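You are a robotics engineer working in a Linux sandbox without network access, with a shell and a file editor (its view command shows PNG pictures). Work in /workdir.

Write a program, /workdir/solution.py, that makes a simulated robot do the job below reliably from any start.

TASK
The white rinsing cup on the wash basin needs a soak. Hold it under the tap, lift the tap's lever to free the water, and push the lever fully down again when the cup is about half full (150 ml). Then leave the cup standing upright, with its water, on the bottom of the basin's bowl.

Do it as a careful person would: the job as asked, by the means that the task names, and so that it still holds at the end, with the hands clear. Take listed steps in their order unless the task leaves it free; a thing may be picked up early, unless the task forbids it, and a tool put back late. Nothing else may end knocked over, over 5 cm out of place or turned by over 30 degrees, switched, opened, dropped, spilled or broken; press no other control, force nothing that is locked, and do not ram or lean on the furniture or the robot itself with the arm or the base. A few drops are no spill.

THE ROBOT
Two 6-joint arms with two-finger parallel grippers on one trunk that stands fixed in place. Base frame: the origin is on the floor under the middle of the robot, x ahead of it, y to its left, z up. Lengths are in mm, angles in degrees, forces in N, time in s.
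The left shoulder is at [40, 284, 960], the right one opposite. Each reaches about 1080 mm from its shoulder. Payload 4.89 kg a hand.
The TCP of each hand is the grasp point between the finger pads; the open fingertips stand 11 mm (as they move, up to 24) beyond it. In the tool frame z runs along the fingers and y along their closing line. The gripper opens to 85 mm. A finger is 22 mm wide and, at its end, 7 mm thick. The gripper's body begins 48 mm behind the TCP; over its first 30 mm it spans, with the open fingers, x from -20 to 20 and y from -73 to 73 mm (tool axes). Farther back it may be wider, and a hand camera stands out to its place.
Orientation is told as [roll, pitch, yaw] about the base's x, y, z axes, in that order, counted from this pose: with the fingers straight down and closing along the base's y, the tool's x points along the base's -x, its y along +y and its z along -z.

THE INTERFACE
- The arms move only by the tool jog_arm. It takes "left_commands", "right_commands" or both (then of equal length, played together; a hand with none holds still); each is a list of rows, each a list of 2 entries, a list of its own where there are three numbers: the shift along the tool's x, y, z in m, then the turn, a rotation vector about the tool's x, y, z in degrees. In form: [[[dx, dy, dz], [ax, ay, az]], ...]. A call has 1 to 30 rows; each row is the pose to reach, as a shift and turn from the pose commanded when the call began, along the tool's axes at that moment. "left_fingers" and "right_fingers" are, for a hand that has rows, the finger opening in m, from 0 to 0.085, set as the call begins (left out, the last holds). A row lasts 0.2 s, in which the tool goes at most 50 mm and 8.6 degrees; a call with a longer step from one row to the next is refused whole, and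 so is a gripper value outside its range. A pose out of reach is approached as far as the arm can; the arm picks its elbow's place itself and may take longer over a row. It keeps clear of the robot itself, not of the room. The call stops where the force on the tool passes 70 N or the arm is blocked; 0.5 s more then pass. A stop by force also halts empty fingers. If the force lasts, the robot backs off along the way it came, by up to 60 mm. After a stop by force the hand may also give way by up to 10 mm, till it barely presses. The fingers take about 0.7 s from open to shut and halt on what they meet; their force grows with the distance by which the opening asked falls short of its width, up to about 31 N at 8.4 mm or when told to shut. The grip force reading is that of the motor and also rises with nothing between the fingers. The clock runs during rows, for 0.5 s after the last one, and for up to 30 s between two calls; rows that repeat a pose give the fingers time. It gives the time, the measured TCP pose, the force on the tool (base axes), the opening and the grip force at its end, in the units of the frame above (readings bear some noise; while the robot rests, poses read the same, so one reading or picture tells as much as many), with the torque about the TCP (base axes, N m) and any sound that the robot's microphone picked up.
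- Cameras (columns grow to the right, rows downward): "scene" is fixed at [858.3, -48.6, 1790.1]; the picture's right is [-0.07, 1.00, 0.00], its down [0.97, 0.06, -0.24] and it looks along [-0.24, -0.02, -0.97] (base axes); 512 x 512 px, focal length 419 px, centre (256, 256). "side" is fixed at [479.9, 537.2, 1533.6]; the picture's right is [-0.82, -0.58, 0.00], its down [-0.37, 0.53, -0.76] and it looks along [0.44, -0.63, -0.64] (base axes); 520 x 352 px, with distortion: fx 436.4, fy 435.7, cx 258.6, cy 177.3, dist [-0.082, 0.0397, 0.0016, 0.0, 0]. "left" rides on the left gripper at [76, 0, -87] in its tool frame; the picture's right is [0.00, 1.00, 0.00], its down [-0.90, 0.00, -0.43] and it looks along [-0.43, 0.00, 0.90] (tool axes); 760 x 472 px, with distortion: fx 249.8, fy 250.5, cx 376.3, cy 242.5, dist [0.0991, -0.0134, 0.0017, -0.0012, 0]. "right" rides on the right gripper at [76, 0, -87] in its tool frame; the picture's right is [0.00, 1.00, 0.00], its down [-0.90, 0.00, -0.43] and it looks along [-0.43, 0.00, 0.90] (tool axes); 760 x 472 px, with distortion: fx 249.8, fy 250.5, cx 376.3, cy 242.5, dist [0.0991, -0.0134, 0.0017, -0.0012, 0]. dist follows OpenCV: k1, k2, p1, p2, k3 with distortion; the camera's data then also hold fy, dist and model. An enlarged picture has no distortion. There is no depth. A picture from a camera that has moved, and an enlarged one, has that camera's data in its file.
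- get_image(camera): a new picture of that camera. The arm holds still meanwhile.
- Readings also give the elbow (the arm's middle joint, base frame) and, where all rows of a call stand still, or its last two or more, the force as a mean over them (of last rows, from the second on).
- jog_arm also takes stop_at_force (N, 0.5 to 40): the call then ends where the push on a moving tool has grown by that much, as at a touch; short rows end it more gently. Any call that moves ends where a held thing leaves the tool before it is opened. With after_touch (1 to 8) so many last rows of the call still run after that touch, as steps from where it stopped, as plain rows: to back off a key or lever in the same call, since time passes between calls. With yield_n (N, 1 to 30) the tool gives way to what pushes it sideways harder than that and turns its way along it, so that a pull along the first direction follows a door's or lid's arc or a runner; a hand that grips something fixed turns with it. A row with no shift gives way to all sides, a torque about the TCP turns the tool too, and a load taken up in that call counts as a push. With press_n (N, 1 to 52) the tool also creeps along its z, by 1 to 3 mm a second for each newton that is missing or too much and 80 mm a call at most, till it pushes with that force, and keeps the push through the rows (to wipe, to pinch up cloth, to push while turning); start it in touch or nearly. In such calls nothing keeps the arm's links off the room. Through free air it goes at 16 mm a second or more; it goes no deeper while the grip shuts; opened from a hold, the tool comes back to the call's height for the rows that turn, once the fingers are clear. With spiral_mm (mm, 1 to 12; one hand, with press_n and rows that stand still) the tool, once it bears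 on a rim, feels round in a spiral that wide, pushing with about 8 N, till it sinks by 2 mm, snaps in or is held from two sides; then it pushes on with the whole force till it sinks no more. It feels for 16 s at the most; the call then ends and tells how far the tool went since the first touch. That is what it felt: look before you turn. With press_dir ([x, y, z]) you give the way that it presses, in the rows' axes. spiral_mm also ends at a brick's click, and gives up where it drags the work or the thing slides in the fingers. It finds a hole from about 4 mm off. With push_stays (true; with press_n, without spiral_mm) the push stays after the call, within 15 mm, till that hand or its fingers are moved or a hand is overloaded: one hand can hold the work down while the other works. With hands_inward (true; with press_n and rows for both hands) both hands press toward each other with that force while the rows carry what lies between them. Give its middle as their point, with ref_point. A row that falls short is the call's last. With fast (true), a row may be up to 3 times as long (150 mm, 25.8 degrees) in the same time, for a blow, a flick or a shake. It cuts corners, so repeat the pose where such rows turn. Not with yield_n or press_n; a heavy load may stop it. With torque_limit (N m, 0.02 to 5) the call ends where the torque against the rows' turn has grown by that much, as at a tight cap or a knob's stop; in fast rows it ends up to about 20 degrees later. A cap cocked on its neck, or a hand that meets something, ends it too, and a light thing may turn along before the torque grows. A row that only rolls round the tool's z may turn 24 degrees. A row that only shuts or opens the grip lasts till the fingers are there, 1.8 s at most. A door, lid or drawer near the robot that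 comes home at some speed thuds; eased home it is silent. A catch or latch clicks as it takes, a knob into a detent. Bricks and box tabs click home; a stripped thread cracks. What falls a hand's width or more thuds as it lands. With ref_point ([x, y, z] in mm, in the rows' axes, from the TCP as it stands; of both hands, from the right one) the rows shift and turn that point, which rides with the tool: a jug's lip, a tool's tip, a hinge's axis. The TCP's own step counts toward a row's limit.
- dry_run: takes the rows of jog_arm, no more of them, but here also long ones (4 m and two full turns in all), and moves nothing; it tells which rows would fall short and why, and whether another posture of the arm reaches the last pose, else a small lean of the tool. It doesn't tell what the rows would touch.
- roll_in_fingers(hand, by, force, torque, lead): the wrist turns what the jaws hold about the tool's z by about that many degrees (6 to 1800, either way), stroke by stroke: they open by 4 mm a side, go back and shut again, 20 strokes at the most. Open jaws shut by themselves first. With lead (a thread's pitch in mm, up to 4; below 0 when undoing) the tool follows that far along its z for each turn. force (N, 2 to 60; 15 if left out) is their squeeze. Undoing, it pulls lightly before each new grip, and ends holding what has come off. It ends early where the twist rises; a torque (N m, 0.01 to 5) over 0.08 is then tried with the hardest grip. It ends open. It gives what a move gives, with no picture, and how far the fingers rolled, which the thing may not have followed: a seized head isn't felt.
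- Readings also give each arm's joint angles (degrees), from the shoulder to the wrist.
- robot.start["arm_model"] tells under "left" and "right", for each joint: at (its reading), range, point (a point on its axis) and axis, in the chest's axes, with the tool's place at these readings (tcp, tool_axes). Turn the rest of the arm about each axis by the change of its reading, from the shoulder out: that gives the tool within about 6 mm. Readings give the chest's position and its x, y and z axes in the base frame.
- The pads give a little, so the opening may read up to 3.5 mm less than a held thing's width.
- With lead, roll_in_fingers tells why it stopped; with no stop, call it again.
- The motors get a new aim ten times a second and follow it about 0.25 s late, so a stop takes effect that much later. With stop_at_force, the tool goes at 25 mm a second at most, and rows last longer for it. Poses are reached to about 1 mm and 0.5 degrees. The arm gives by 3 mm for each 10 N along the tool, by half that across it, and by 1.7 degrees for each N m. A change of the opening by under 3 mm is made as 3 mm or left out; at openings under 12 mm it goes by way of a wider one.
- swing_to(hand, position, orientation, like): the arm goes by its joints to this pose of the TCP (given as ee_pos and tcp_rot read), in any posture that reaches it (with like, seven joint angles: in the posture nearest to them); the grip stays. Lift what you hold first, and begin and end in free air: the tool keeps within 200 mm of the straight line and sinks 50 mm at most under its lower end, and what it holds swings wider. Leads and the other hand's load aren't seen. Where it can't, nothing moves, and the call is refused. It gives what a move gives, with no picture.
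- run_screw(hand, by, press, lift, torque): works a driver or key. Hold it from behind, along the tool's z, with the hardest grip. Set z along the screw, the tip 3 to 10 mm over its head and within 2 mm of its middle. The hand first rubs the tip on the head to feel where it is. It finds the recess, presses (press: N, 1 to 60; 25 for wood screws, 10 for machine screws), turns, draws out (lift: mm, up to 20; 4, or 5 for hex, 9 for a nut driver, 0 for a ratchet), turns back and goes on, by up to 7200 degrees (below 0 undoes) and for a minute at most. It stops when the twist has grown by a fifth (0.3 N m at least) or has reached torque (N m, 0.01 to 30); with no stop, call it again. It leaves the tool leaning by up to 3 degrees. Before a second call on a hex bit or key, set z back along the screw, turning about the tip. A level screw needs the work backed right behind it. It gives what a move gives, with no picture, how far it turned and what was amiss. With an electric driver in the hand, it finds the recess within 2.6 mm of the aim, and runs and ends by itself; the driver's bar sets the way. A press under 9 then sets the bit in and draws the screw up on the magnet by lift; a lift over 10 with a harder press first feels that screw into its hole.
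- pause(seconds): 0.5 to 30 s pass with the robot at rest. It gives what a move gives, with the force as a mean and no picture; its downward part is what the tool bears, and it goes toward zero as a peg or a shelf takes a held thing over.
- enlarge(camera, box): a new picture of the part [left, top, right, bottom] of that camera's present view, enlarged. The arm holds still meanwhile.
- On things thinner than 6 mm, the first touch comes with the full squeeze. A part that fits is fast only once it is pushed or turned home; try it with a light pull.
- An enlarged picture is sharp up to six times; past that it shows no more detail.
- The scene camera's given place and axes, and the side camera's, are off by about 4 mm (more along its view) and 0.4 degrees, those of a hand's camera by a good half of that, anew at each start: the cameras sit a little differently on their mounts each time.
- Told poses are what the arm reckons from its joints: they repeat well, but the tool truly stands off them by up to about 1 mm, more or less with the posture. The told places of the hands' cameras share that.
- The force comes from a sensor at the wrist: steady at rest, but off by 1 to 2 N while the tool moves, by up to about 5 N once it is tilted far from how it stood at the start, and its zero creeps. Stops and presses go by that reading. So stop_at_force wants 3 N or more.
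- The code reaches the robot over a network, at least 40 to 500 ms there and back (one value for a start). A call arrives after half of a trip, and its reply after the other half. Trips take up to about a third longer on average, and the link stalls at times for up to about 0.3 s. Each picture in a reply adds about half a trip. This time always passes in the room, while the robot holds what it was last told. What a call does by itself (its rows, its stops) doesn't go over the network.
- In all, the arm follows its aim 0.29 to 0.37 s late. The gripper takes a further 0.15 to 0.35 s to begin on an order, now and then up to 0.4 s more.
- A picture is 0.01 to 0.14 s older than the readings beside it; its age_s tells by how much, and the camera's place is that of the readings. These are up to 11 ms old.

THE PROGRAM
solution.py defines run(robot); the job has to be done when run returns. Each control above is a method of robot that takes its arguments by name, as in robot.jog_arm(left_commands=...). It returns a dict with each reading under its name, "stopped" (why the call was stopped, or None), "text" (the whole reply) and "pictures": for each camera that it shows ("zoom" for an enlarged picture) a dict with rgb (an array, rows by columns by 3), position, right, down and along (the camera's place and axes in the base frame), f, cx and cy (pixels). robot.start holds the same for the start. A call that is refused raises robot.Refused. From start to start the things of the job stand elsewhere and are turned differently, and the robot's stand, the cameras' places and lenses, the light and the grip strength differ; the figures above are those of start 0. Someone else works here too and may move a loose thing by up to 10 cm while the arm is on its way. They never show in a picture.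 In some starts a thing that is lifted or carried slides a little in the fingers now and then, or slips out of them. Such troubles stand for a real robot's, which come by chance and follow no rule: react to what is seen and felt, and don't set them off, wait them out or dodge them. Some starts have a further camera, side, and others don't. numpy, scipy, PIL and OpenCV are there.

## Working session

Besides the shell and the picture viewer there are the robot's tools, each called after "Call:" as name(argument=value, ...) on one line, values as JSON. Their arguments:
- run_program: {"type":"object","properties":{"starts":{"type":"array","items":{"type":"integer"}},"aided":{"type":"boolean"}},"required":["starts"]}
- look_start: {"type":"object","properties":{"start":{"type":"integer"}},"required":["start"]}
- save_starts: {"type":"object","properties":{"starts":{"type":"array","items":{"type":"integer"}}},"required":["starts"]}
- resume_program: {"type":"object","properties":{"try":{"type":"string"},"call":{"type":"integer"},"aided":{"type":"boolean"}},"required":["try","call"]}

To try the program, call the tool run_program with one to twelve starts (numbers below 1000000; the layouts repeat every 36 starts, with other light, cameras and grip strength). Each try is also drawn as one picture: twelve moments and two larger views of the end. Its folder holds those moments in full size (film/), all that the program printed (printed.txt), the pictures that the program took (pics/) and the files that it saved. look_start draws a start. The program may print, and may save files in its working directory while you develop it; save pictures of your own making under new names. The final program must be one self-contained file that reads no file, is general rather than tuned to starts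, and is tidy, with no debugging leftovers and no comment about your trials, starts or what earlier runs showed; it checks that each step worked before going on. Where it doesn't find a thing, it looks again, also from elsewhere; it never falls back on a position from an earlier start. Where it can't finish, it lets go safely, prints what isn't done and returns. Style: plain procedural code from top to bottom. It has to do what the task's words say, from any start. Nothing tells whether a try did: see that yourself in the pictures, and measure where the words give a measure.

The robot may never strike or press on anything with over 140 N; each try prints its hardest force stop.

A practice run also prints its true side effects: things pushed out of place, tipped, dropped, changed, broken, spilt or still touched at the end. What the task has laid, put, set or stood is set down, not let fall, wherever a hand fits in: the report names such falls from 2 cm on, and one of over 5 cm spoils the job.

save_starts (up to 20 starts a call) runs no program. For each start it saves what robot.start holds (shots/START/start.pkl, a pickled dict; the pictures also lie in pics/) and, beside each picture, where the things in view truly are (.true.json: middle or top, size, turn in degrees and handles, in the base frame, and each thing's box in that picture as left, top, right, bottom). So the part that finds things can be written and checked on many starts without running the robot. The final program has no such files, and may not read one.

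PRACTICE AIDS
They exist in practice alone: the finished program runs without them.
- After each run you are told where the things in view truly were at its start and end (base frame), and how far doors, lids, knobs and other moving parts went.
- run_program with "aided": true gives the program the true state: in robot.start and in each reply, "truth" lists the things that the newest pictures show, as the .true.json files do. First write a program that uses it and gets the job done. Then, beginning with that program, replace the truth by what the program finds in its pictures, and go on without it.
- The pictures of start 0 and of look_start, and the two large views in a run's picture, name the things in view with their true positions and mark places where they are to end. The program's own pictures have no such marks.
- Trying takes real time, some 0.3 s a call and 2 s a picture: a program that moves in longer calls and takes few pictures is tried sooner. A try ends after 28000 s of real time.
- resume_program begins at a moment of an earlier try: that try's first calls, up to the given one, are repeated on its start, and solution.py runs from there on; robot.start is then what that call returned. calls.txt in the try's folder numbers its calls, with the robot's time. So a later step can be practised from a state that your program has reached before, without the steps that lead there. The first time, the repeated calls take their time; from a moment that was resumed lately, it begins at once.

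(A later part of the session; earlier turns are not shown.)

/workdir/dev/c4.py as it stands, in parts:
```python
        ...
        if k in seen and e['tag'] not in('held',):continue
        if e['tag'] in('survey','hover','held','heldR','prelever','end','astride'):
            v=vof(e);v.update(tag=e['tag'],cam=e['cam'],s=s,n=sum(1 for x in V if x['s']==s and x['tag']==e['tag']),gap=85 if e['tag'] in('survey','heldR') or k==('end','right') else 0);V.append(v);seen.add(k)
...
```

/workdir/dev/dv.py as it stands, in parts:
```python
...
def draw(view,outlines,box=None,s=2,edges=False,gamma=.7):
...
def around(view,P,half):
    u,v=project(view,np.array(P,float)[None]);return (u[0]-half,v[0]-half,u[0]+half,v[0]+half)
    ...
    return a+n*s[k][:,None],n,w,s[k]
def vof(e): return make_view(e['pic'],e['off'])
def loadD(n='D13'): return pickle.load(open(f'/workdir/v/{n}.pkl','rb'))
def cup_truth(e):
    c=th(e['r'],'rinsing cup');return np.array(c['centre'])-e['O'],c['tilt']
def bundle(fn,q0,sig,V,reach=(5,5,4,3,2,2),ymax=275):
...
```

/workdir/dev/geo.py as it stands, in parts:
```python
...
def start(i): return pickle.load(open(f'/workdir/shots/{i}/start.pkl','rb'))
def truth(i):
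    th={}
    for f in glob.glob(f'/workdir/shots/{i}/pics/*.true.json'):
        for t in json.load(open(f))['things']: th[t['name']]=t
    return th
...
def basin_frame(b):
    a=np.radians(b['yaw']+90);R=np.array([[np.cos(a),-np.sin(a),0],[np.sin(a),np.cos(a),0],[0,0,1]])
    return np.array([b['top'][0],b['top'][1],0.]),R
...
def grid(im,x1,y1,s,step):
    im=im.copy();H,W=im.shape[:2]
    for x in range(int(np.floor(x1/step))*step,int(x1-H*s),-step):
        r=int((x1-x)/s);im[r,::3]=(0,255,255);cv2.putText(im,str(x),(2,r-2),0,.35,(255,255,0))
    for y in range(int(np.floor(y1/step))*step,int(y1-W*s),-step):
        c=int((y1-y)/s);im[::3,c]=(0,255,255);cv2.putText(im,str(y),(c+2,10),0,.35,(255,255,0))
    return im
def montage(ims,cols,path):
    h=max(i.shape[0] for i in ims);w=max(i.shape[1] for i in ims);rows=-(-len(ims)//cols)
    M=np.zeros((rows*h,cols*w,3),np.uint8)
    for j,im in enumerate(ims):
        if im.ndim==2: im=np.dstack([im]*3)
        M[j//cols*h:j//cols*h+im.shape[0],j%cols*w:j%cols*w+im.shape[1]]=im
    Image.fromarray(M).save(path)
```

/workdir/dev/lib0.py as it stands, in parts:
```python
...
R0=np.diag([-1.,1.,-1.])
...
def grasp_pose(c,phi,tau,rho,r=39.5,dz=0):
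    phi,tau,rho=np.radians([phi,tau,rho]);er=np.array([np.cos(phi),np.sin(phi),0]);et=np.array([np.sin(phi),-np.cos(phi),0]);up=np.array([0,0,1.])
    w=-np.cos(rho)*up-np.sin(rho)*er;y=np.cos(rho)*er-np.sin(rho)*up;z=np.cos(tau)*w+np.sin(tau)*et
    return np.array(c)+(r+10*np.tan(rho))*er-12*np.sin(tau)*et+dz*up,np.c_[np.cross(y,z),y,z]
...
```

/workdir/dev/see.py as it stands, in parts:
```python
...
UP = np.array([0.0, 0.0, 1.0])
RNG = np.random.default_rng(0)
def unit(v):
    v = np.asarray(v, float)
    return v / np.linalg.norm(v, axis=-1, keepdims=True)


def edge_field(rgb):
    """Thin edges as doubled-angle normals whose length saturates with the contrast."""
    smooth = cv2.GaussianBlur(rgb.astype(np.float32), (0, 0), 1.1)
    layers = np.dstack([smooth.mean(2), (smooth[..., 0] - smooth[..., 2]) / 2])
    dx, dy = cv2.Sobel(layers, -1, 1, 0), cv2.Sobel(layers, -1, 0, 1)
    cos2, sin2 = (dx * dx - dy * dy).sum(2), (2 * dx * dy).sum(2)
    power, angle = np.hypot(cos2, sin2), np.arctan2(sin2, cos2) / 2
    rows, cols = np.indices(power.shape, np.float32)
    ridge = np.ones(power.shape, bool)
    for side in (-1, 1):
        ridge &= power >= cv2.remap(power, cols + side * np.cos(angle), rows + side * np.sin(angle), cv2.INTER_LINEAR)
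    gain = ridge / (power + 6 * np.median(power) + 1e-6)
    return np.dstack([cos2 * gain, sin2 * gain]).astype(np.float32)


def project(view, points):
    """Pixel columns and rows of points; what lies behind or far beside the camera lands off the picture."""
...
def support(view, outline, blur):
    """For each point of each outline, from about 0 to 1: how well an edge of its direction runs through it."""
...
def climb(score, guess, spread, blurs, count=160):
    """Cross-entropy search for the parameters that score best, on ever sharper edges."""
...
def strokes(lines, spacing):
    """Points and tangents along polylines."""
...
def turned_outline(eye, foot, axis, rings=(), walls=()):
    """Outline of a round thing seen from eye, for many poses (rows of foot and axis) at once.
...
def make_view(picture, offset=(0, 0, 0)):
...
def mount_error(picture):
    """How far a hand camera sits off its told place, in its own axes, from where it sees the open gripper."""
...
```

View /workdir/v/a.png

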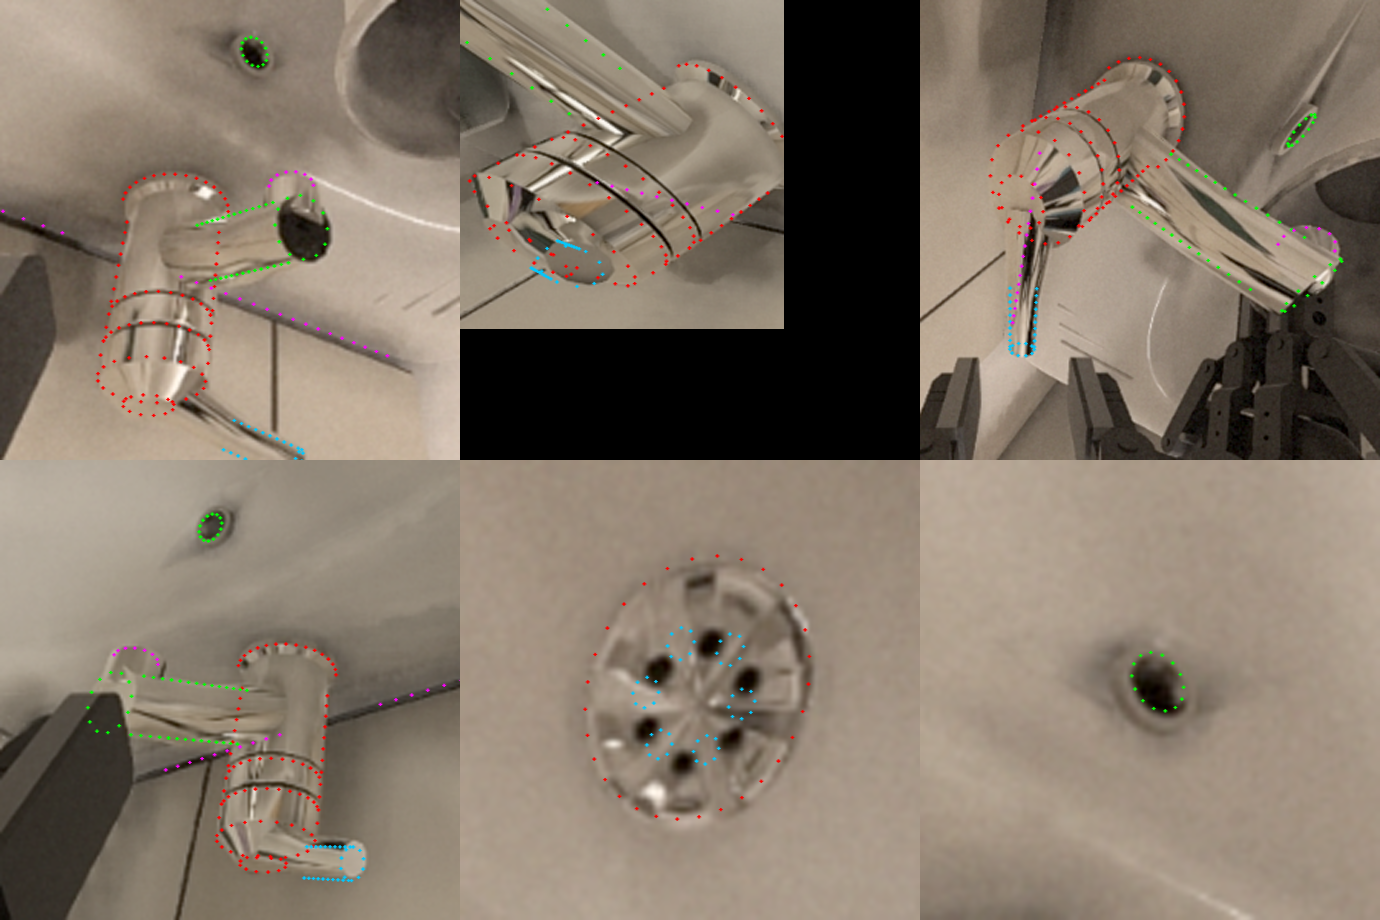

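```bash
cd /workdir/dev
cat > c5.py <<'EOF'
from dv import *
import warnings;warnings.simplefilter('ignore')
D=loadD();V=[];DV=[]
for s in D:
    for j,e in enumerate(D[s]):
        c,t=cup_truth(e)
        if (e['tag'] in('hover','astride') or e['tag']=='survey' and e['cam']=='left') and t==0 or e['tag'] in('end','above') and t<=1:
            v=vof(e);v.update(tag=e['tag'],cam=e['cam'],s=s,c=c,gap=85 if e['tag']=='survey' else 0);V.append(v)
        if e['tag']=='survey' or j in(7,9) or j==len(D[s])-8:DV.append(vof(e))
def holes(q,v):
    a=np.radians(q[4]+60*np.arange(6));return turned_outline(v['eye'],q[:3]+q[3]*np.c_[np.cos(a),np.sin(a),0*a],UP,[(0,q[5],-180,180,8)])
bundle(holes,[0,0,673,11.5,30,2.7],[3,3,3,3,20,2],DV,(3,2,2,1.5,1.5,1.5))
def cup(q,v):return turned_outline(v['eye'],v['c']-[0,0,48],UP,[(q[0],q[1],-180,180,40),(q[2],q[3],-180,180,40),(q[4],q[5],-80,80,20),(q[6],q[7],-80,80,16)],[(6,q[8],78,q[9],14)])
q=bundle(cup,[96,43.5,96,41.5,86,42,1,32,33,39],[2]*10,[v for v in V if v['tag'] in('hover','astride','survey')],(3,3,2,2,2,2))
ims=[]
for s,tag,cam,half in[(4,'hover','left',110),(9,'astride','left',140),(8,'survey','left',70),(10,'above','left',130),(10,'end','right',50),(0,'end','left',50)]:
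    v=next(v for v in V if v['s']==s and v['tag']==tag and v['cam']==cam);b=around(v,v['c']+[0,0,20],half)
    ims+=[draw(v,[cup(q,v)],b,190/half),draw(v,[],b,190/half,edges=True)]
montage(ims,4,'../v/a.png')
EOF
time python c5.py
```

```text
holes [0.4, -0.6, 671.8, 12.0, 30.0, 2.9] res 0.50 w 0.66
cup [96.1, 42.8, 95.9, 42.4, 86.6, 43.6, 1.9, 33.6, 34.1, 38.8] res 0.75 w 0.74
real	0m9.394s
user	0m8.246s
sys	0m1.577s
```

View /workdir/v/a.png

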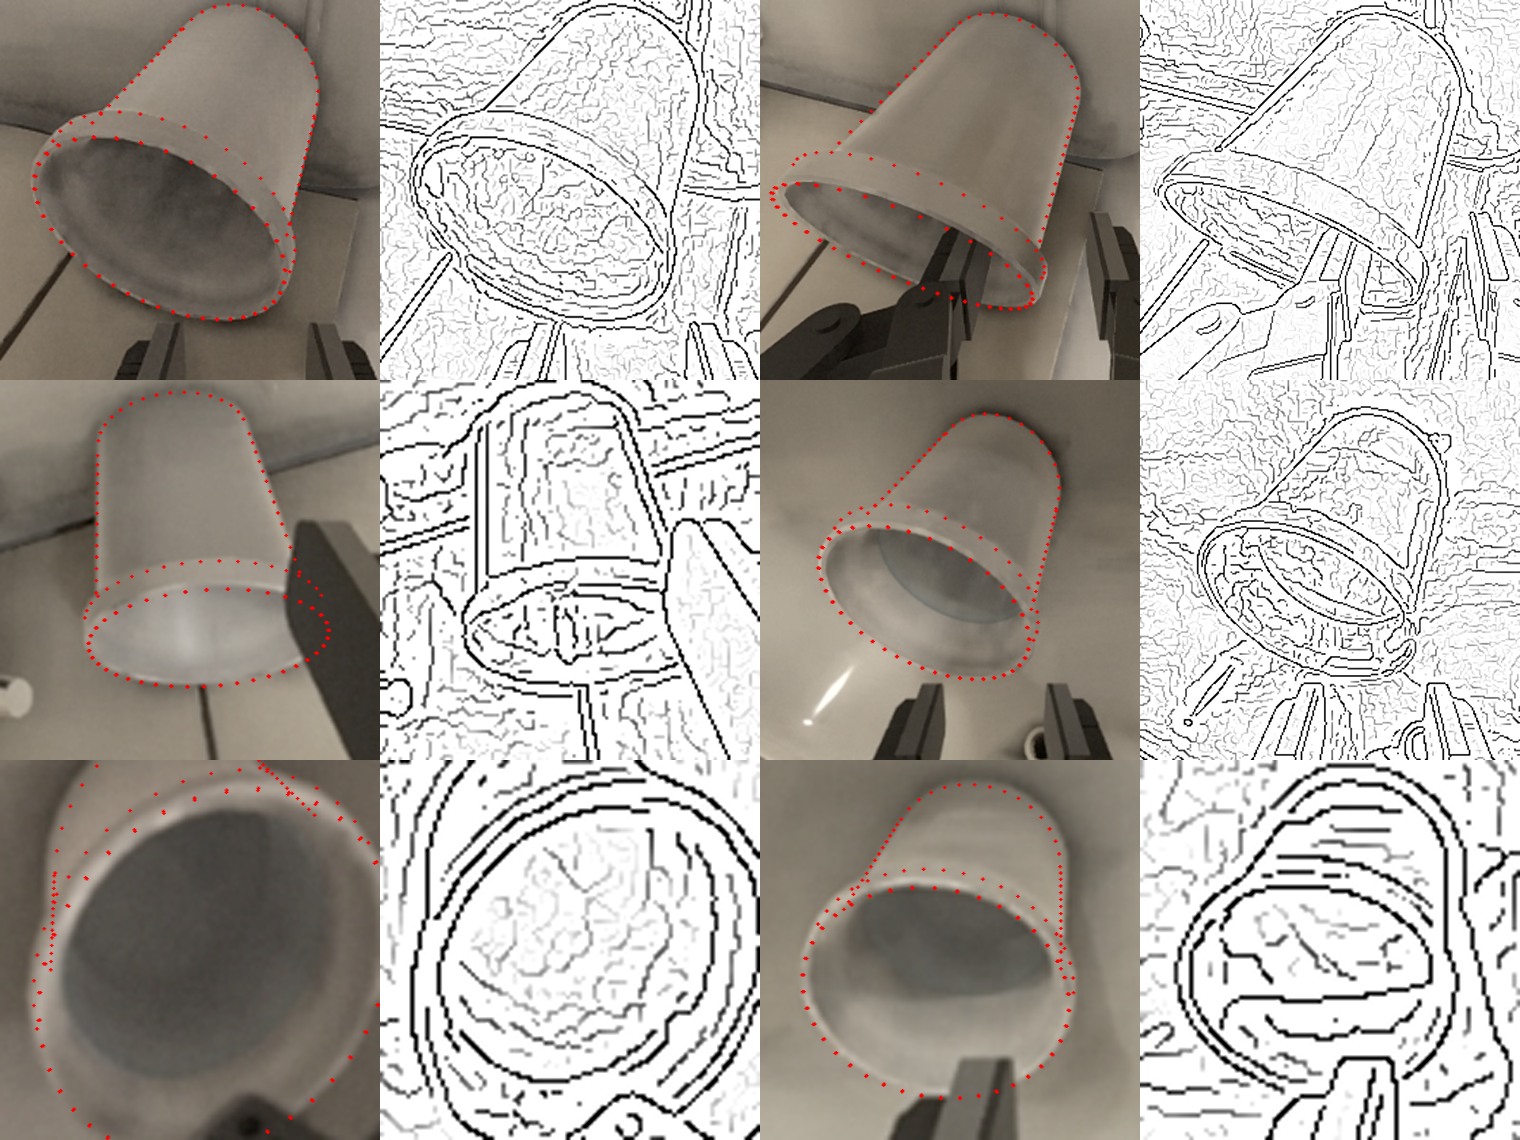

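```bash
cd /workdir/dev && cat > c6.py <<'EOF'
from dv import *
import see,warnings,sys;warnings.simplefilter('ignore')
D=loadD();V=[]
for s in D:
    for j,e in enumerate(D[s]):
        c,t=cup_truth(e)
        if (e['tag'] in('hover','astride') or e['tag']=='survey' and e['cam']=='left') and t==0 or e['tag'] in('end','above') and t<=1:
            v=vof(e);v.update(tag=e['tag'],cam=e['cam'],s=s,c=c,gap=85 if e['tag']=='survey' else 0);V.append(v)
def cup(q,v):return turned_outline(v['eye'],v['c']-[0,0,48],UP,[(96,q[0],-80,80,20),(q[1],q[2],80,280,24),(q[3],q[4],-80,80,20),(q[5],q[6],-80,80,16)],[(6,q[7],78,q[8],14)])
bundle(cup,[41,95,43.5,86.6,43.6,2,33.6,34,38.8],[2]*9,V,(3,3,2,2,2,2))
bundle(cup,[41,95,43.5,86.6,43.6,2,33.6,34,38.8],[2]*9,[v for v in V if v['tag'] in('hover','above')],(3,3,2,2,2,2))
EOF
python c6.py
cat > c7.py <<'EOF'
from dv import *
import see,sys
src=open('see.py').read()
def cup_outline(eye,rim,axis):
    return turned_outline(eye,rim,axis,[(0,41.3,-80,80,22),(-1,43.4,80,280,26),(-9.4,43.6,-80,80,14),(-94,33.6,-80,80,16)],[(-90,34.1,-18,38.8,12)])
def fit(views,rim,axis,sp,st,blurs):
    def score(X,b):
        ax=np.c_[X[:,3:],np.ones(len(X))]
        return sum(support(v,cup_outline(v['eye'],X[:,:3],ax),b).mean(1) for v in views)/len(views)
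    x,q=climb(score,np.r_[rim,axis[:2]/axis[2]],[sp,sp,sp,st,st],blurs);return x[:3],unit([x[3],x[4],1]),q
D=loadD()
for floor in(6,20,60):
    ns={};exec(src.replace('6 * np.median','%d * np.median'%floor),ns);E={}
    t0=time.time()
    for s in D:
        for j,e in enumerate(D[s]):
            if e['tag'] not in('hover','astride','held','heldR','stands','above','end','prelever'):continue
            c,t=cup_truth(e);v=ns['make_view'](e['pic'],e['off']);k=e['tag']+e['cam'][0]
            rim,ax,q=fit([v],c+[0,0,48]+RNG.normal(size=3)*2,UP,3,.07,(4,2,2,1))
            E.setdefault(k,[]).append(np.r_[rim-48*ax-c,np.degrees(np.arccos(ax[2]))-t,q])
    print('floor',floor,time.time()-t0)
    for k,a in E.items():
        a=np.array(a);print('%10s'%k,len(a),a.mean(0),a.std(0),abs(a).max(0)[:4],'minq %.2f'%a[:,4].min())
EOF
python c7.py
```

```text
cup [42.0, 95.2, 43.6, 86.7, 43.9, 2.2, 33.7, 34.1, 38.8] res 0.75 w 0.74
cup [41.3, 94.7, 43.8, 86.3, 43.8, 2.2, 33.7, 34.0, 38.7] res 0.75 w 0.71
floor 6 23.0639328956604
    hoverl 12 [-0.15  0.31  0.22  0.59  0.71] [0.53 0.41 0.78 0.29 0.02] [1.31 1.08 1.68 1.1 ] minq 0.68
  astridel 12 [ 0.26  0.03 -0.32  0.31  0.67] [0.53 0.38 0.7  0.25 0.02] [1.18 0.7  1.58 0.83] minq 0.61
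     heldl 72 [ 0.72 -0.12 -0.4   0.03  0.55] [1.18 1.11 0.64 0.51 0.06] [5.49 7.78 2.53 2.45] minq 0.43
    heldRr 48 [ 0.61  2.02 -2.03  1.81  0.67] [1.57 5.34 2.22 3.75 0.04] [ 6.8  18.05  9.48 13.71] minq 0.54
 preleverr 12 [ -8.81  11.11 -12.49   9.14   0.42] [6.48 6.13 8.41 4.28 0.04] [21.61 19.27 25.4  13.02] minq 0.36
   standsl 12 [ 0.17  0.05 -0.33  0.    0.65] [0.49 0.54 0.48 0.35 0.03] [1.04 1.3  1.42 0.63] minq 0.60
    abovel 12 [ 0.24 -0.11 -1.04  0.01  0.69] [0.51 0.53 0.51 0.4  0.03] [1.05 1.   2.25 0.7 ] minq 0.61
      endr 12 [ 2.82  8.   -4.52  8.52  0.63] [2.71 4.03 2.88 3.65 0.02] [ 8.75 15.42  8.65 13.15] minq 0.59
      endl 12 [-0.25  0.22 -0.82 -0.19  0.68] [1.03 1.27 1.36 0.42 0.03] [2.03 2.14 3.86 1.03] minq 0.62
floor 20 22.929455280303955
    hoverl 12 [-0.25  0.36  0.35  0.61  0.67] [0.55 0.44 0.68 0.26 0.03] [1.42 1.13 1.66 1.13] minq 0.60
  astridel 12 [ 0.23  0.06 -0.26  0.37  0.61] [0.52 0.38 0.73 0.28 0.03] [1.1  0.77 1.57 0.94] minq 0.57
     heldl 72 [ 0.61  0.05 -0.33  0.04  0.49] [1.13 0.66 0.58 0.43 0.07] [5.6  3.34 1.93 1.74] minq 0.37
    heldRr 48 [ 1.17  2.12 -2.28  2.02  0.63] [2.31 5.55 3.08 4.25 0.05] [ 8.7  25.2  17.77 15.32] minq 0.50
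 preleverr 12 [-5.53  8.26 -8.05  7.76  0.39] [4.57 6.95 6.51 5.51 0.04] [15.12 19.57 24.44 13.35] minq 0.33
   standsl 12 [ 0.18  0.06 -0.33  0.01  0.61] [0.5  0.54 0.47 0.35 0.04] [1.04 1.29 1.42 0.64] minq 0.54
    abovel 12 [ 0.26 -0.11 -1.09  0.01  0.64] [0.51 0.5  0.51 0.41 0.05] [1.06 0.82 2.32 0.71] minq 0.55
      endr 12 [ 2.72  6.83 -2.97  7.73  0.6 ] [2.49 4.48 2.39 3.96 0.03] [ 7.17 14.3   7.88 12.15] minq 0.54
      endl 12 [-0.19  0.14 -0.88 -0.22  0.64] [1.02 1.29 1.29 0.45 0.04] [2.06 2.39 3.52 1.07] minq 0.57
floor 60 22.881847381591797
    hoverl 12 [-0.29  0.37  0.4   0.64  0.59] [0.57 0.43 0.66 0.29 0.05] [1.58 1.13 1.69 1.15] minq 0.48
  astridel 12 [ 0.17  0.1  -0.18  0.42  0.52] [0.5  0.38 0.73 0.28 0.04] [1.08 0.84 1.54 0.95] minq 0.45
     heldl 72 [ 0.64 -0.02 -0.29  0.11  0.41] [1.   0.97 0.64 0.43 0.08] [4.36 6.44 2.01 1.95] minq 0.26
    heldRr 48 [ 0.79  2.02 -2.04  1.66  0.57] [1.69 5.71 2.34 3.63 0.05] [ 7.73 20.31 10.31 13.69] minq 0.46
 preleverr 12 [ -9.45  12.33 -10.52   9.31   0.34] [6.8  7.53 7.44 5.48 0.04] [21.43 19.62 22.33 14.29] minq 0.26
   standsl 12 [ 0.18  0.05 -0.34  0.04  0.53] [0.5  0.53 0.47 0.36 0.06] [1.05 1.29 1.42 0.64] minq 0.43
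    abovel 12 [ 0.29 -0.15 -1.19 -0.    0.57] [0.53 0.53 0.54 0.42 0.07] [1.08 1.06 2.42 0.72] minq 0.46
      endr 12 [ 3.65 12.61 -9.04 10.39  0.54] [3.95 4.69 8.94 3.02 0.04] [ 7.87 19.06 26.15 14.25] minq 0.44
      endl 12 [-0.11  0.06 -0.95 -0.3   0.57] [1.04 1.47 1.5  0.34 0.05] [1.84 2.8  3.96 1.02] minq 0.49
```

```bash
cd /workdir/dev && sed -i 's/6 \* np.median/10 * np.median/' see.py && cat > c8.py <<'EOF'
from dv import *
def cup_outline(eye,rim,axis):
    return turned_outline(eye,rim,axis,[(0,41.5,-80,80,22),(-1,43.7,80,280,26),(-9.5,43.8,-80,80,14),(-93.8,33.7,-80,80,16)],[(-90,34.1,-18,38.8,12)])
def fit(views,rim,axis,sp,st,blurs):
    def score(X,b):
        ax=np.c_[X[:,3:],np.ones(len(X))]
        return sum(support(v,cup_outline(v['eye'],X[:,:3],ax),b).mean(1) for v in views)/len(views)
    x,q=climb(score,np.r_[rim,axis[:2]/axis[2]],[sp,sp,sp,st,st],blurs);return x[:3],unit([x[3],x[4],1]),q
D=loadD();R={'left':[],'right':[]}
for s in D:
    for j,e in enumerate(D[s]):
        if e['tag'] not in('held','heldR'):continue
        c,t=cup_truth(e);v=vof(e)
        rim,ax,q=fit([v],c+[0,0,48]+RNG.normal(size=3)*2,UP,3,.07,(4,2,2,1));R[e['cam']].append((np.linalg.norm(rim-48*ax-c),s,j,v,rim,ax,c,t,q))
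ims=[]
for h,half in(('left',130),('right',80)):
    R[h].sort(key=lambda a:-a[0]);print([(round(a[0],1),a[1],a[2]) for a in R[h][:9]])
    for a in R[h][:4] if h=='left' else R[h][:8:4]:
        v=a[3];b=around(v,a[6]+[0,0,20],half);ims+=[draw(v,[cup_outline(v['eye'],a[4],a[5])],b,170/half),draw(v,[],b,170/half,edges=True)]
montage(ims,4,'../v/a.png')
EOF
python c8.py
```

```text
[(np.float64(7.1), 0, 9), (np.float64(6.6), 4, 9), (np.float64(5.9), 6, 9), (np.float64(5.6), 8, 22), (np.float64(5.1), 12, 22), (np.float64(3.6), 0, 7), (np.float64(2.9), 10, 28), (np.float64(2.7), 9, 30), (np.float64(2.4), 0, 23)]
[(np.float64(22.2), 0, 26), (np.float64(20.3), 5, 27), (np.float64(17.2), 2, 31), (np.float64(14.0), 6, 29), (np.float64(5.0), 4, 28), (np.float64(4.9), 10, 31), (np.float64(4.8), 8, 27), (np.float64(4.2), 7, 27), (np.float64(3.7), 34, 29)]
```

View /workdir/v/a.png

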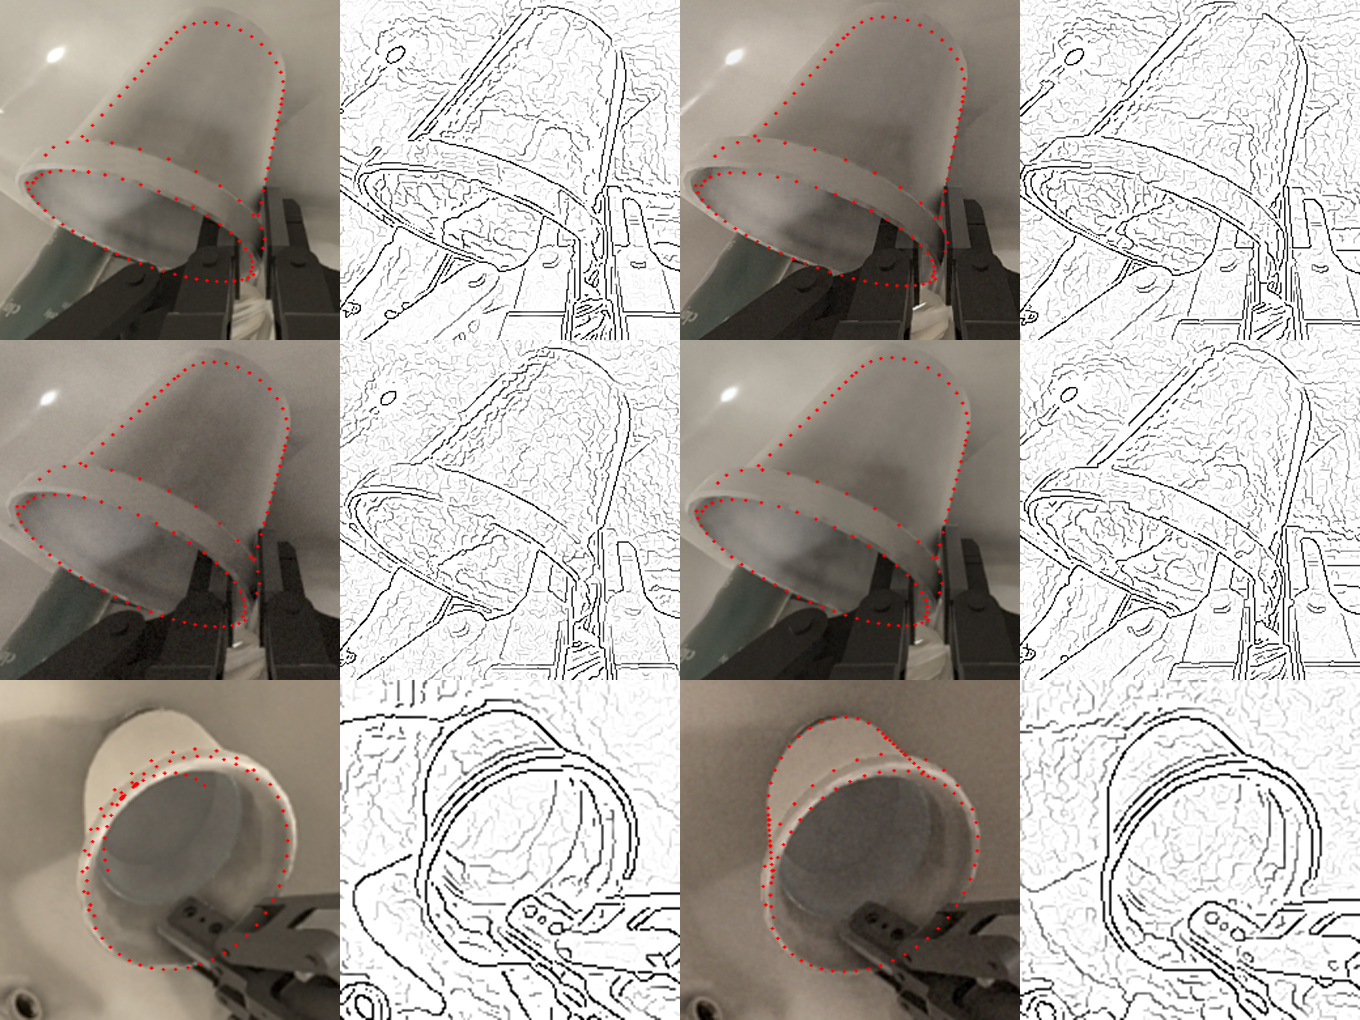

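```bash
cd /workdir/dev && cat >> see.py <<'EOF'


def cup_outline(eye, rim, axis):
    rings = [(0, 41.5, -80, 80, 22), (-1, 43.7, 80, 280, 26), (-9.5, 43.8, -80, 80, 14), (-93.8, 33.7, -80, 80, 16)]
    return turned_outline(eye, rim, axis, rings, [(-90, 34.1, -18, 38.8, 12)])


def fit_cup(views, rim, axis, spread, blurs=(4, 2, 2, 1)):
    """The middle of the cup's rim, its axis and the quality of the fit. spread: mm sideways, mm up, tilt."""
    across = np.linalg.svd([axis])[2][1:]
    spread = np.array(spread)[[0, 0, 1, 2, 2]]

    def score(tries, blur):
        rims, axes = rim + tries[:, :3], axis + tries[:, 3:] @ across
        fit = np.mean([support(view, cup_outline(view["eye"], rims, axes), blur).mean(1) for view in views], 0)
        return fit - 0.004 * ((tries / spread) ** 2).sum(1)

    best, quality = climb(score, np.zeros(5), spread, blurs)
    return rim + best[:3], unit(axis + best[3:] @ across), quality
EOF
cat > c9.py <<'EOF'
from dv import *
from lib0 import R0
D=loadD();E={}
for s in D:
    for j,e in enumerate(D[s]):
        if e['tag'] not in('held',):continue
        c,t=cup_truth(e);vs=[vof(e)];r=e['r'];R=Rotation.from_euler('xyz',r['left_tcp_rot'],degrees=True).as_matrix()@R0;p=np.array(r['left_ee_pos'])-e['O']
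        import lib0;p0,Q=lib0.grasp_pose([0,0,0],90,30,17,dz=-5);g=p+R@(Q.T@-p0)
        for k in('one','two'):
            if k=='two':
                if D[s][j+1]['tag']!='heldR':continue
                vs.append(vof(D[s][j+1]))
            rim,ax,q=fit_cup(vs,g,UP,(1.5,4,.08));E.setdefault(k,[]).append(np.r_[rim-48*ax-c,np.degrees(np.arccos(ax[2]))-t,q,rim-g])
            if k=='two' and j==7:print(s,(rim-g).round(1),(np.degrees(ax[:2])).round(1),t)
for k,a in E.items():
    a=np.array(a);print('%10s'%k,len(a),a.mean(0),a.std(0),abs(a).max(0)[:4],'minq %.2f'%a[:,4].min())
EOF
python c9.py
```

```text
0 [ 1.   1.7 -0.6] [0.7 2. ] 2
1 [-0.4  3.3  0.8] [-0.7  1.9] 2
10 [1.2 2.6 0.5] [0.2 2.1] 2
12 [-0.6  3.8  0.2] [-0.5  1.6] 1
2 [ 1.   2.  -3.3] [-4.   0.7] 4
34 [0.2 4.2 1.1] [-0.4  3. ] 3
4 [0.2 3.2 0.6] [-0.2  2.2] 2
5 [ 1.3  1.4 -3.2] [-6.7  1.1] 7
6 [ 0.8  1.7 -3.4] [-3.2  0.5] 4
7 [0.7 3.  0.4] [-0.7  2.9] 3
8 [ 0.6  3.  -0.9] [-1.1  1.1] 1
9 [-0.   2.2 -0.7] [-0.   1.4] 2
       one 72 [ 0.64 -0.06 -0.47 -0.17  0.51  0.75  2.46 -1.  ] [0.73 0.42 0.59 0.32 0.06 0.7  0.65 1.5 ] [3.01 1.1  1.98 0.98] minq 0.40
       two 48 [ 0.36 -0.08 -0.39 -0.08  0.51  0.64  2.53 -0.98] [0.5  0.65 0.53 0.35 0.03 0.58 0.77 1.6 ] [1.69 1.63 1.53 0.7 ] minq 0.44
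```

```bash
cd /workdir/dev
cat > c10.py <<'EOF'
from dv import *
V=[]
for i in range(36):
    o,R=basin_frame(truth(i)['wash basin'])
    for h in('left','right'):
        p=start(i)['pictures'][h];v=make_view(p,mount_error(p));v.update(eye=R.T@(v['eye']-o),axes=R.T@v['axes'],s=i,cam=h);V.append(v)
pickle.dump([{k:x for k,x in v.items() if k!='fields'} for v in V],open('../v/SV.pkl','wb'))
ims=[]
X,Y=np.meshgrid(np.arange(300,-260,-1.),np.arange(300,-300,-1.),indexing='ij')
for z in(800,815):
    acc=0;n=0
    for v in V:
        u,w=project(v,np.stack([X,Y,0*X+z],-1));m=(w<270)|(abs(u-376)<80)&(w<400)
        acc=acc+m*cv2.remap(cv2.GaussianBlur(np.linalg.norm(v['edges'],axis=2)**3,(0,0),.6),u,w,cv2.INTER_LINEAR);n=n+m
    im=np.dstack([np.clip(255-700*acc/(n+3),0,255).astype(np.uint8)]*3)
    from geo import grid
    im=grid(im,300,300,1,50);im[(im==(255,255,0)).all(2)]=(200,0,0);ims.append(im)
montage(ims,2,'../v/a.png')
EOF
python c10.py
```

```text
(no output)
```

View /workdir/v/a.png

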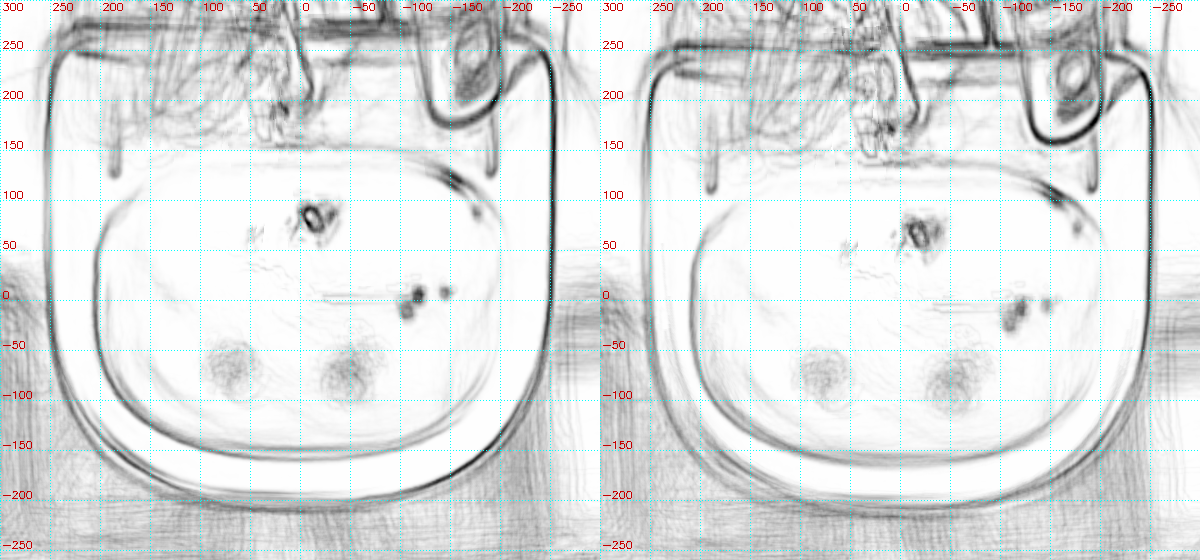

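```bash
cd /workdir/dev && cat > c11.py <<'EOF'
from dv import *
import warnings;warnings.simplefilter('ignore')
V=[dict(v,fields={},gap=85) for v in pickle.load(open('../v/SV.pkl','rb'))]
OUT=np.array([(200,252),(50,253),(-30,249),(-90,234),(-140,206),(-175,165),(-198,110),(-208,50),(-210,0)],float)
INN=np.array([(50,204),(0,205),(-50,200),(-100,178),(-130,140),(-150,80),(-157,0)],float)
def mk(B,q):
    n=unit(np.gradient(B,axis=0)[:,::-1]*[1,-1]);n[-1]=(-1,0);A=B+n*q[1:,None];A=np.c_[A,np.full(len(A),q[0])];return np.vstack([A,A[-2::-1]*[1,-1,1]])
def pts(A):
    t=np.array([.17,.5,.83])[:,None,None];return (A[:-1]+t*np.diff(A,axis=0)).reshape(-1,3),np.tile(unit(np.diff(A,axis=0)),(3,1))
def outer(q,v):return pts(mk(OUT,q))
def inner(q,v):return pts(mk(INN,q))
q=bundle(outer,[795]+[0]*9,[15]+[4]*9,V,(6,5,4,3,3,3));print(mk(OUT,q)[:9].round().tolist())
q=bundle(inner,[805]+[0]*7,[15]+[4]*7,V,(6,5,4,3,3,3));print(mk(INN,q)[:7].round().tolist())
EOF
python c11.py
```

```text
outer [788.9, 1.1, -0.0, -0.9, 1.8, -0.3, -2.1, -3.4, -3.0, -3.9] res 0.75 w 0.84
[[200.0, 253.0, 789.0], [50.0, 253.0, 789.0], [-30.0, 248.0, 789.0], [-91.0, 236.0, 789.0], [-140.0, 206.0, 789.0], [-173.0, 164.0, 789.0], [-195.0, 109.0, 789.0], [-205.0, 50.0, 789.0], [-206.0, 0.0, 789.0]]
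inner [803.0, -0.4, 1.7, 2.9, 1.3, 2.0, 4.5, -3.0] res 1.00 w 0.73
[[50.0, 204.0, 803.0], [-0.0, 207.0, 803.0], [-51.0, 203.0, 803.0], [-101.0, 179.0, 803.0], [-132.0, 141.0, 803.0], [-154.0, 81.0, 803.0], [-154.0, 0.0, 803.0]]
```

```bash
cd /workdir/dev && cat >> see.py <<'EOF'


def mirrored(half, height):
    return [(x, y, height) for x, y in half] + [(x, -y, height) for x, y in half[::-1]]


# The basin in its own frame: origin on the floor under the drain, x toward the wall, y to the left.
BASIN_EDGES = strokes([
    mirrored([(200, 253), (50, 253), (-30, 248), (-91, 236), (-140, 206), (-173, 164), (-195, 109), (-206, 45)], 789),
    mirrored([(50, 204), (0, 207), (-51, 203), (-101, 179), (-132, 141), (-152, 81), (-156, 30)], 803),
    [(230, -200, 826), (230, 200, 826)]], 30)
DRAIN = np.array([0.2, -0.5, 672.3])
LEVER_TIP = np.array([163.3, 61.8, 935.7])
LEVER_KNEE = np.array([172.6, 33.0, 927.6])


def joined(outlines):
    return tuple(np.vstack([outline[i].reshape(-1, 3) for outline in outlines]) for i in (0, 1))


def drain_outline(eye):
    around = np.radians(np.arange(30, 360, 60))
    holes = DRAIN + 12 * np.c_[np.cos(around), np.sin(around), np.zeros(6)]
    return joined([turned_outline(eye, DRAIN, UP, [(0, 25.9, -180, 180, 30)]),
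                   turned_outline(eye, holes, UP, [(0, 2.9, -180, 180, 6)])])


def tap_outline(eye):
    body = [(822, 26.2, -90, 90, 14), (882.4, 21.8, -80, 80, 12), (896.4, 21.8, -80, 80, 12), (910.3, 21.6, -180, 180, 18)]
    return joined([turned_outline(eye, (183.7, 3.5, 0), UP, body, [(832, 22.3, 905, 22, 10)]),
                   turned_outline(eye, LEVER_KNEE, LEVER_TIP - LEVER_KNEE, [(31.3, 5.5, -180, 180, 8)], [(0, 5.5, 31, 5.5, 10)]),
                   turned_outline(eye, (155, 5.1, 863.8), (-69.3, -1.4, 27.6), [(74.6, 10.9, -180, 180, 12)], [(0, 12.2, 65, 10.9, 10)]),
                   turned_outline(eye, (91, 3.7, 870), UP, [(0, 8.2, -100, 100, 6)]),
                   turned_outline(eye, (112.4, -0.4, 772), (-1, 0, 0.4), [(0, 7.5, -180, 180, 12)])])


def placed(outline, stands):
    """An outline moved to many stands (rows of x, y, z, yaw in degrees)."""
    turns = Rotation.from_rotvec(stands[:, 3:] * UP, degrees=True).as_matrix().transpose(0, 2, 1)
    return outline[0] @ turns + stands[:, None, :3], outline[1] @ turns


def search_basin(views):
    """The stand of the basin that best explains the views, and the number of outline points that agree."""
    def score(stands, blur):
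        outlines = placed(BASIN_EDGES, stands)
        return sum(support(view, outlines, blur).sum(1) for view in views)

    x, y, turn = np.mgrid[-100:1150:25, -1000:1001:25, -48:49:8].reshape(3, -1)
    stands = np.c_[x, y, 0 * x, turn + np.degrees(np.arctan2(y, x))][abs(np.hypot(x, y) - 800) < 300]
    scores = np.concatenate([score(part, 7) for part in np.array_split(stands, 20)])
    found = []
    for _ in range(8):
        guess = stands[np.argmax(scores)]
        scores[np.linalg.norm((stands - guess) * (1, 1, 1, 4), axis=1) < 70] = -np.inf
        found.append(climb(score, guess, (15, 15, 3, 4), (5, 3, 2), 80))
    return sorted(found, key=lambda fit: -fit[1])
EOF
cat > c12.py <<'EOF'
from dv import *
print(len(BASIN_EDGES[0]))
for i in range(36):
    o,R=basin_frame(truth(i)['wash basin']);yaw=truth(i)['wash basin']['yaw']+90;ps=start(i)['pictures'];t=time.time()
    V=[make_view(ps[h],mount_error(ps[h])) for h in('left','right')];out=''
    for vs in(V,V+[make_view(ps[k]) for k in('scene','side') if k in ps]):
        f=search_basin(vs);e=f[0][0]-np.r_[o,yaw];far=[b for a,b in f if np.linalg.norm((a-f[0][0])*(1,1,1,4))>50]
        out+=' | %s %.0f / %.0f'%(e.round().astype(int),f[0][1],far[0] if far else 0)
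    print(i,out,'%.1f'%(time.time()-t))
EOF
python c12.py
```

```text
78
0  | [2 0 1 0] 87 / 49 | [ 1 -1  6 -1] 182 / 92 3.1
1  | [ 3 -2  1  1] 89 / 46 | [ 2 -2  2  0] 184 / 93 2.7
2  | [ 1  0  2 -1] 86 / 57 | [ 2 -1  1 -1] 158 / 0 2.9
3  | [ 4  2  1 -1] 83 / 44 | [5 2 4 0] 164 / 98 2.8
4  | [ 2  1 -1  0] 86 / 52 | [4 0 4 2] 173 / 86 3.0
5  | [1 0 0 1] 80 / 43 | [ 3 -1  5  1] 154 / 71 3.0
6  | [ 1  0 -3 -1] 79 / 49 | [ 1  0  0 -2] 159 / 90 2.9
7  | [ 2 -1  0 -1] 82 / 46 | [ 4 -2 10  1] 162 / 85 3.0
8  | [ 1  0 -2  0] 82 / 47 | [2 1 5 0] 163 / 75 3.0
9  | [ 1  0  0 -1] 86 / 42 | [ 0 -2  1  0] 158 / 74 2.9
10  | [ 1  0 -4  0] 84 / 52 | [ 2  0 -3  0] 171 / 88 3.0
11  | [1 0 0 0] 88 / 46 | [ 0 -1 10  2] 168 / 0 3.0
12  | [0 1 1 0] 72 / 24 | [1 0 1 0] 160 / 0 2.9
13  | [ 0 -2  0  1] 82 / 45 | [ 2 -2  2  1] 160 / 81 2.9
14  | [ 1 -1  1  0] 84 / 48 | [1 1 6 0] 179 / 84 2.9
15  | [ 0 -1  1  1] 80 / 46 | [ 3  8  0 -1] 154 / 75 2.9
16  | [110 746  -2  -2] 23 / 21 | [ 4 -3 11  0] 117 / 62 2.9
17  | [ 3 -2  1  1] 86 / 52 | [1 2 6 2] 160 / 100 2.7
18  | [0 1 6 1] 77 / 44 | [2 0 8 1] 170 / 74 2.7
19  | [-1 -1  2  1] 78 / 42 | [3 0 6 0] 165 / 76 2.8
20  | [ 1  3  0 -1] 72 / 33 | [ 1 -1  2  1] 138 / 82 2.9
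21  | [0 0 1 0] 75 / 32 | [0 0 3 1] 160 / 75 2.8
22  | [ 1 -1  1  0] 84 / 47 | [0 3 5 1] 117 / 69 2.8
23  | [0 1 1 0] 85 / 44 | [3 2 6 0] 156 / 83 2.8
24  | [0 1 0 0] 84 / 48 | [-1  0  0  0] 174 / 0 2.9
25  | [2 1 0 0] 86 / 36 | [ 2 -1  3  0] 172 / 73 2.9
26  | [2 0 1 0] 82 / 43 | [ 2  0  1 -1] 167 / 71 2.9
27  | [ 0 -1 -1 -1] 85 / 49 | [-1  0  2 -1] 151 / 86 2.9
28  | [ 4  1  2 -1] 94 / 54 | [ 5 -1  4 -1] 175 / 89 2.9
29  | [ 1 -2  1  1] 91 / 58 | [ 2 -2  0  1] 173 / 106 2.8
30  | [1 0 1 0] 79 / 42 | [ 2 -1  0  1] 150 / 80 2.9
31  | [0 1 5 1] 84 / 45 | [3 1 2 0] 167 / 0 2.8
32  | [ 1  0 -1  1] 87 / 48 | [2 1 1 1] 162 / 80 2.8
33  | [1 1 3 0] 87 / 49 | [ 6 -3  5  1] 164 / 0 2.9
34  | [4 1 0 1] 72 / 47 | [ 3  0  9 -1] 140 / 69 2.8
35  | [1 0 2 0] 83 / 46 | [ 1  0 10  1] 160 / 0 2.8
```

```bash
cd /workdir/dev
cat > c13.py <<'EOF'
from dv import *
def fit_basin(views,parts,spread,blurs=(3,2,1)):
    outs=[joined([p(v['eye']) for p in parts]) for v in views];spread=np.array(spread,float)
    def score(X,b): return np.mean([support(v,placed(o,X+G),b).mean(1) for v,o in zip(views,outs)],0)-.002*((X/spread)**2).sum(1)
    x,q=climb(score,np.zeros(4),spread,blurs);return x+G,q
def search_cup(views):
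    x,y=np.mgrid[135:200:5,-215:216:5].reshape(2,-1);rims=np.c_[x,y,0*x+916.]
    sc=np.mean([support(v,cup_outline(v['eye'],rims,UP),3).mean(1) for v in views],0);k=sc.argmax()
    far=sc[np.linalg.norm(rims-rims[k],axis=1)>25].max()
    return fit_cup(views,rims[k],UP,(4,2,.04)),sc[k],far
D=loadD();E={}
for s in D:
    L=D[s];G=RNG.normal(size=4)*[2,2,3,.8];vs=[vof(L[2]),vof(L[3])]
    x,q=fit_basin(vs,[tap_outline,drain_outline,lambda e:BASIN_EDGES],(4,4,5,1.5));E.setdefault('survey',[]).append(np.r_[x,q])
    G=RNG.normal(size=4)*[1,1,1,0]
    for j,e in enumerate(L):
        if e['tag'] in('prelever','lever'):
            x,q=fit_basin([vof(e)],[tap_outline],(2,2,2,.3),(2,1));E.setdefault(e['tag'],[]).append(np.r_[x,q])
        if j==len(L)-8 or j==7:
            x,q=fit_basin([vof(e)],[drain_outline],(2,2,.5,.3),(2,1));E.setdefault('drainL',[]).append(np.r_[x,q])
            x,q=fit_basin([vof(e),vof(L[j+1])],[drain_outline],(2,2,1,.3),(2,1));E.setdefault('drainLR',[]).append(np.r_[x,q])
    c,t=cup_truth(L[3])
    for k,v in(('cupLR',vs),('cupL',vs[1:]),('cupH',[vof(L[4])]),('cupA',[vof(L[5])]),('none',[vof(L[-1])])):
        (rim,ax,q),a,b=search_cup(v);E.setdefault(k,[]).append(np.r_[rim-48*ax-c,a,b,q])
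for k,a in E.items():
    a=np.array(a);print('%9s'%k,len(a),a.mean(0),a.std(0)[:4],'max',abs(a).max(0),'min',a.min(0)[3:])
EOF
python c13.py
```

```text
   survey 12 [ 0.2  -0.01 -0.38  0.08  0.31] [0.62 0.85 0.86 0.19] max [1.11 1.59 2.13 0.32 0.35] min [-0.26  0.26]
   drainL 24 [ 0.08 -0.19  0.04 -0.05  0.64] [0.79 1.1  1.21 0.1 ] max [1.37 2.52 2.54 0.22 0.69] min [-0.22  0.56]
  drainLR 24 [ 0.16 -0.03  0.29  0.03  0.51] [0.54 0.78 1.5  0.08] max [1.18 1.34 3.05 0.16 0.59] min [-0.13  0.4 ]
 prelever 12 [ 0.02  1.13  0.06 -0.21  0.4 ] [0.74 0.84 0.64 0.11] max [1.71 2.2  1.04 0.41 0.43] min [-0.41  0.36]
    lever 12 [-0.63 -1.22  0.87  0.32  0.36] [0.55 1.21 0.48 0.13] max [1.8  3.41 1.77 0.65 0.39] min [0.18 0.34]
    cupLR 12 [ 0.87 -0.24 -0.7   0.72  0.23  0.49] [1.65 0.61 0.83 0.09] max [4.63 1.4  2.39 0.83 0.27 0.58] min [0.53 0.19 0.4 ]
     cupL 12 [-0.36  0.15 -0.11  0.82  0.33  0.53] [1.85 0.69 1.03 0.13] max [4.87 1.59 2.23 1.02 0.37 0.62] min [0.61 0.27 0.44]
     cupH 12 [ 0.01  0.24 -0.01  0.85  0.27  0.69] [0.54 0.43 0.65 0.09] max [1.21 1.02 1.26 1.04 0.31 0.72] min [0.71 0.22 0.63]
     cupA 12 [ 0.29  0.03 -0.29  0.71  0.21  0.63] [0.51 0.4  0.68 0.14] max [1.23 0.8  1.46 0.94 0.26 0.67] min [0.47 0.16 0.59]
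     none 12 [  -6.54 -112.5    -0.14    0.26    0.24    0.14] [27.46 80.82  0.77  0.02] max [ 59.5  250.41   1.81   0.3    0.27   0.17] min [0.22 0.22 0.11]
```

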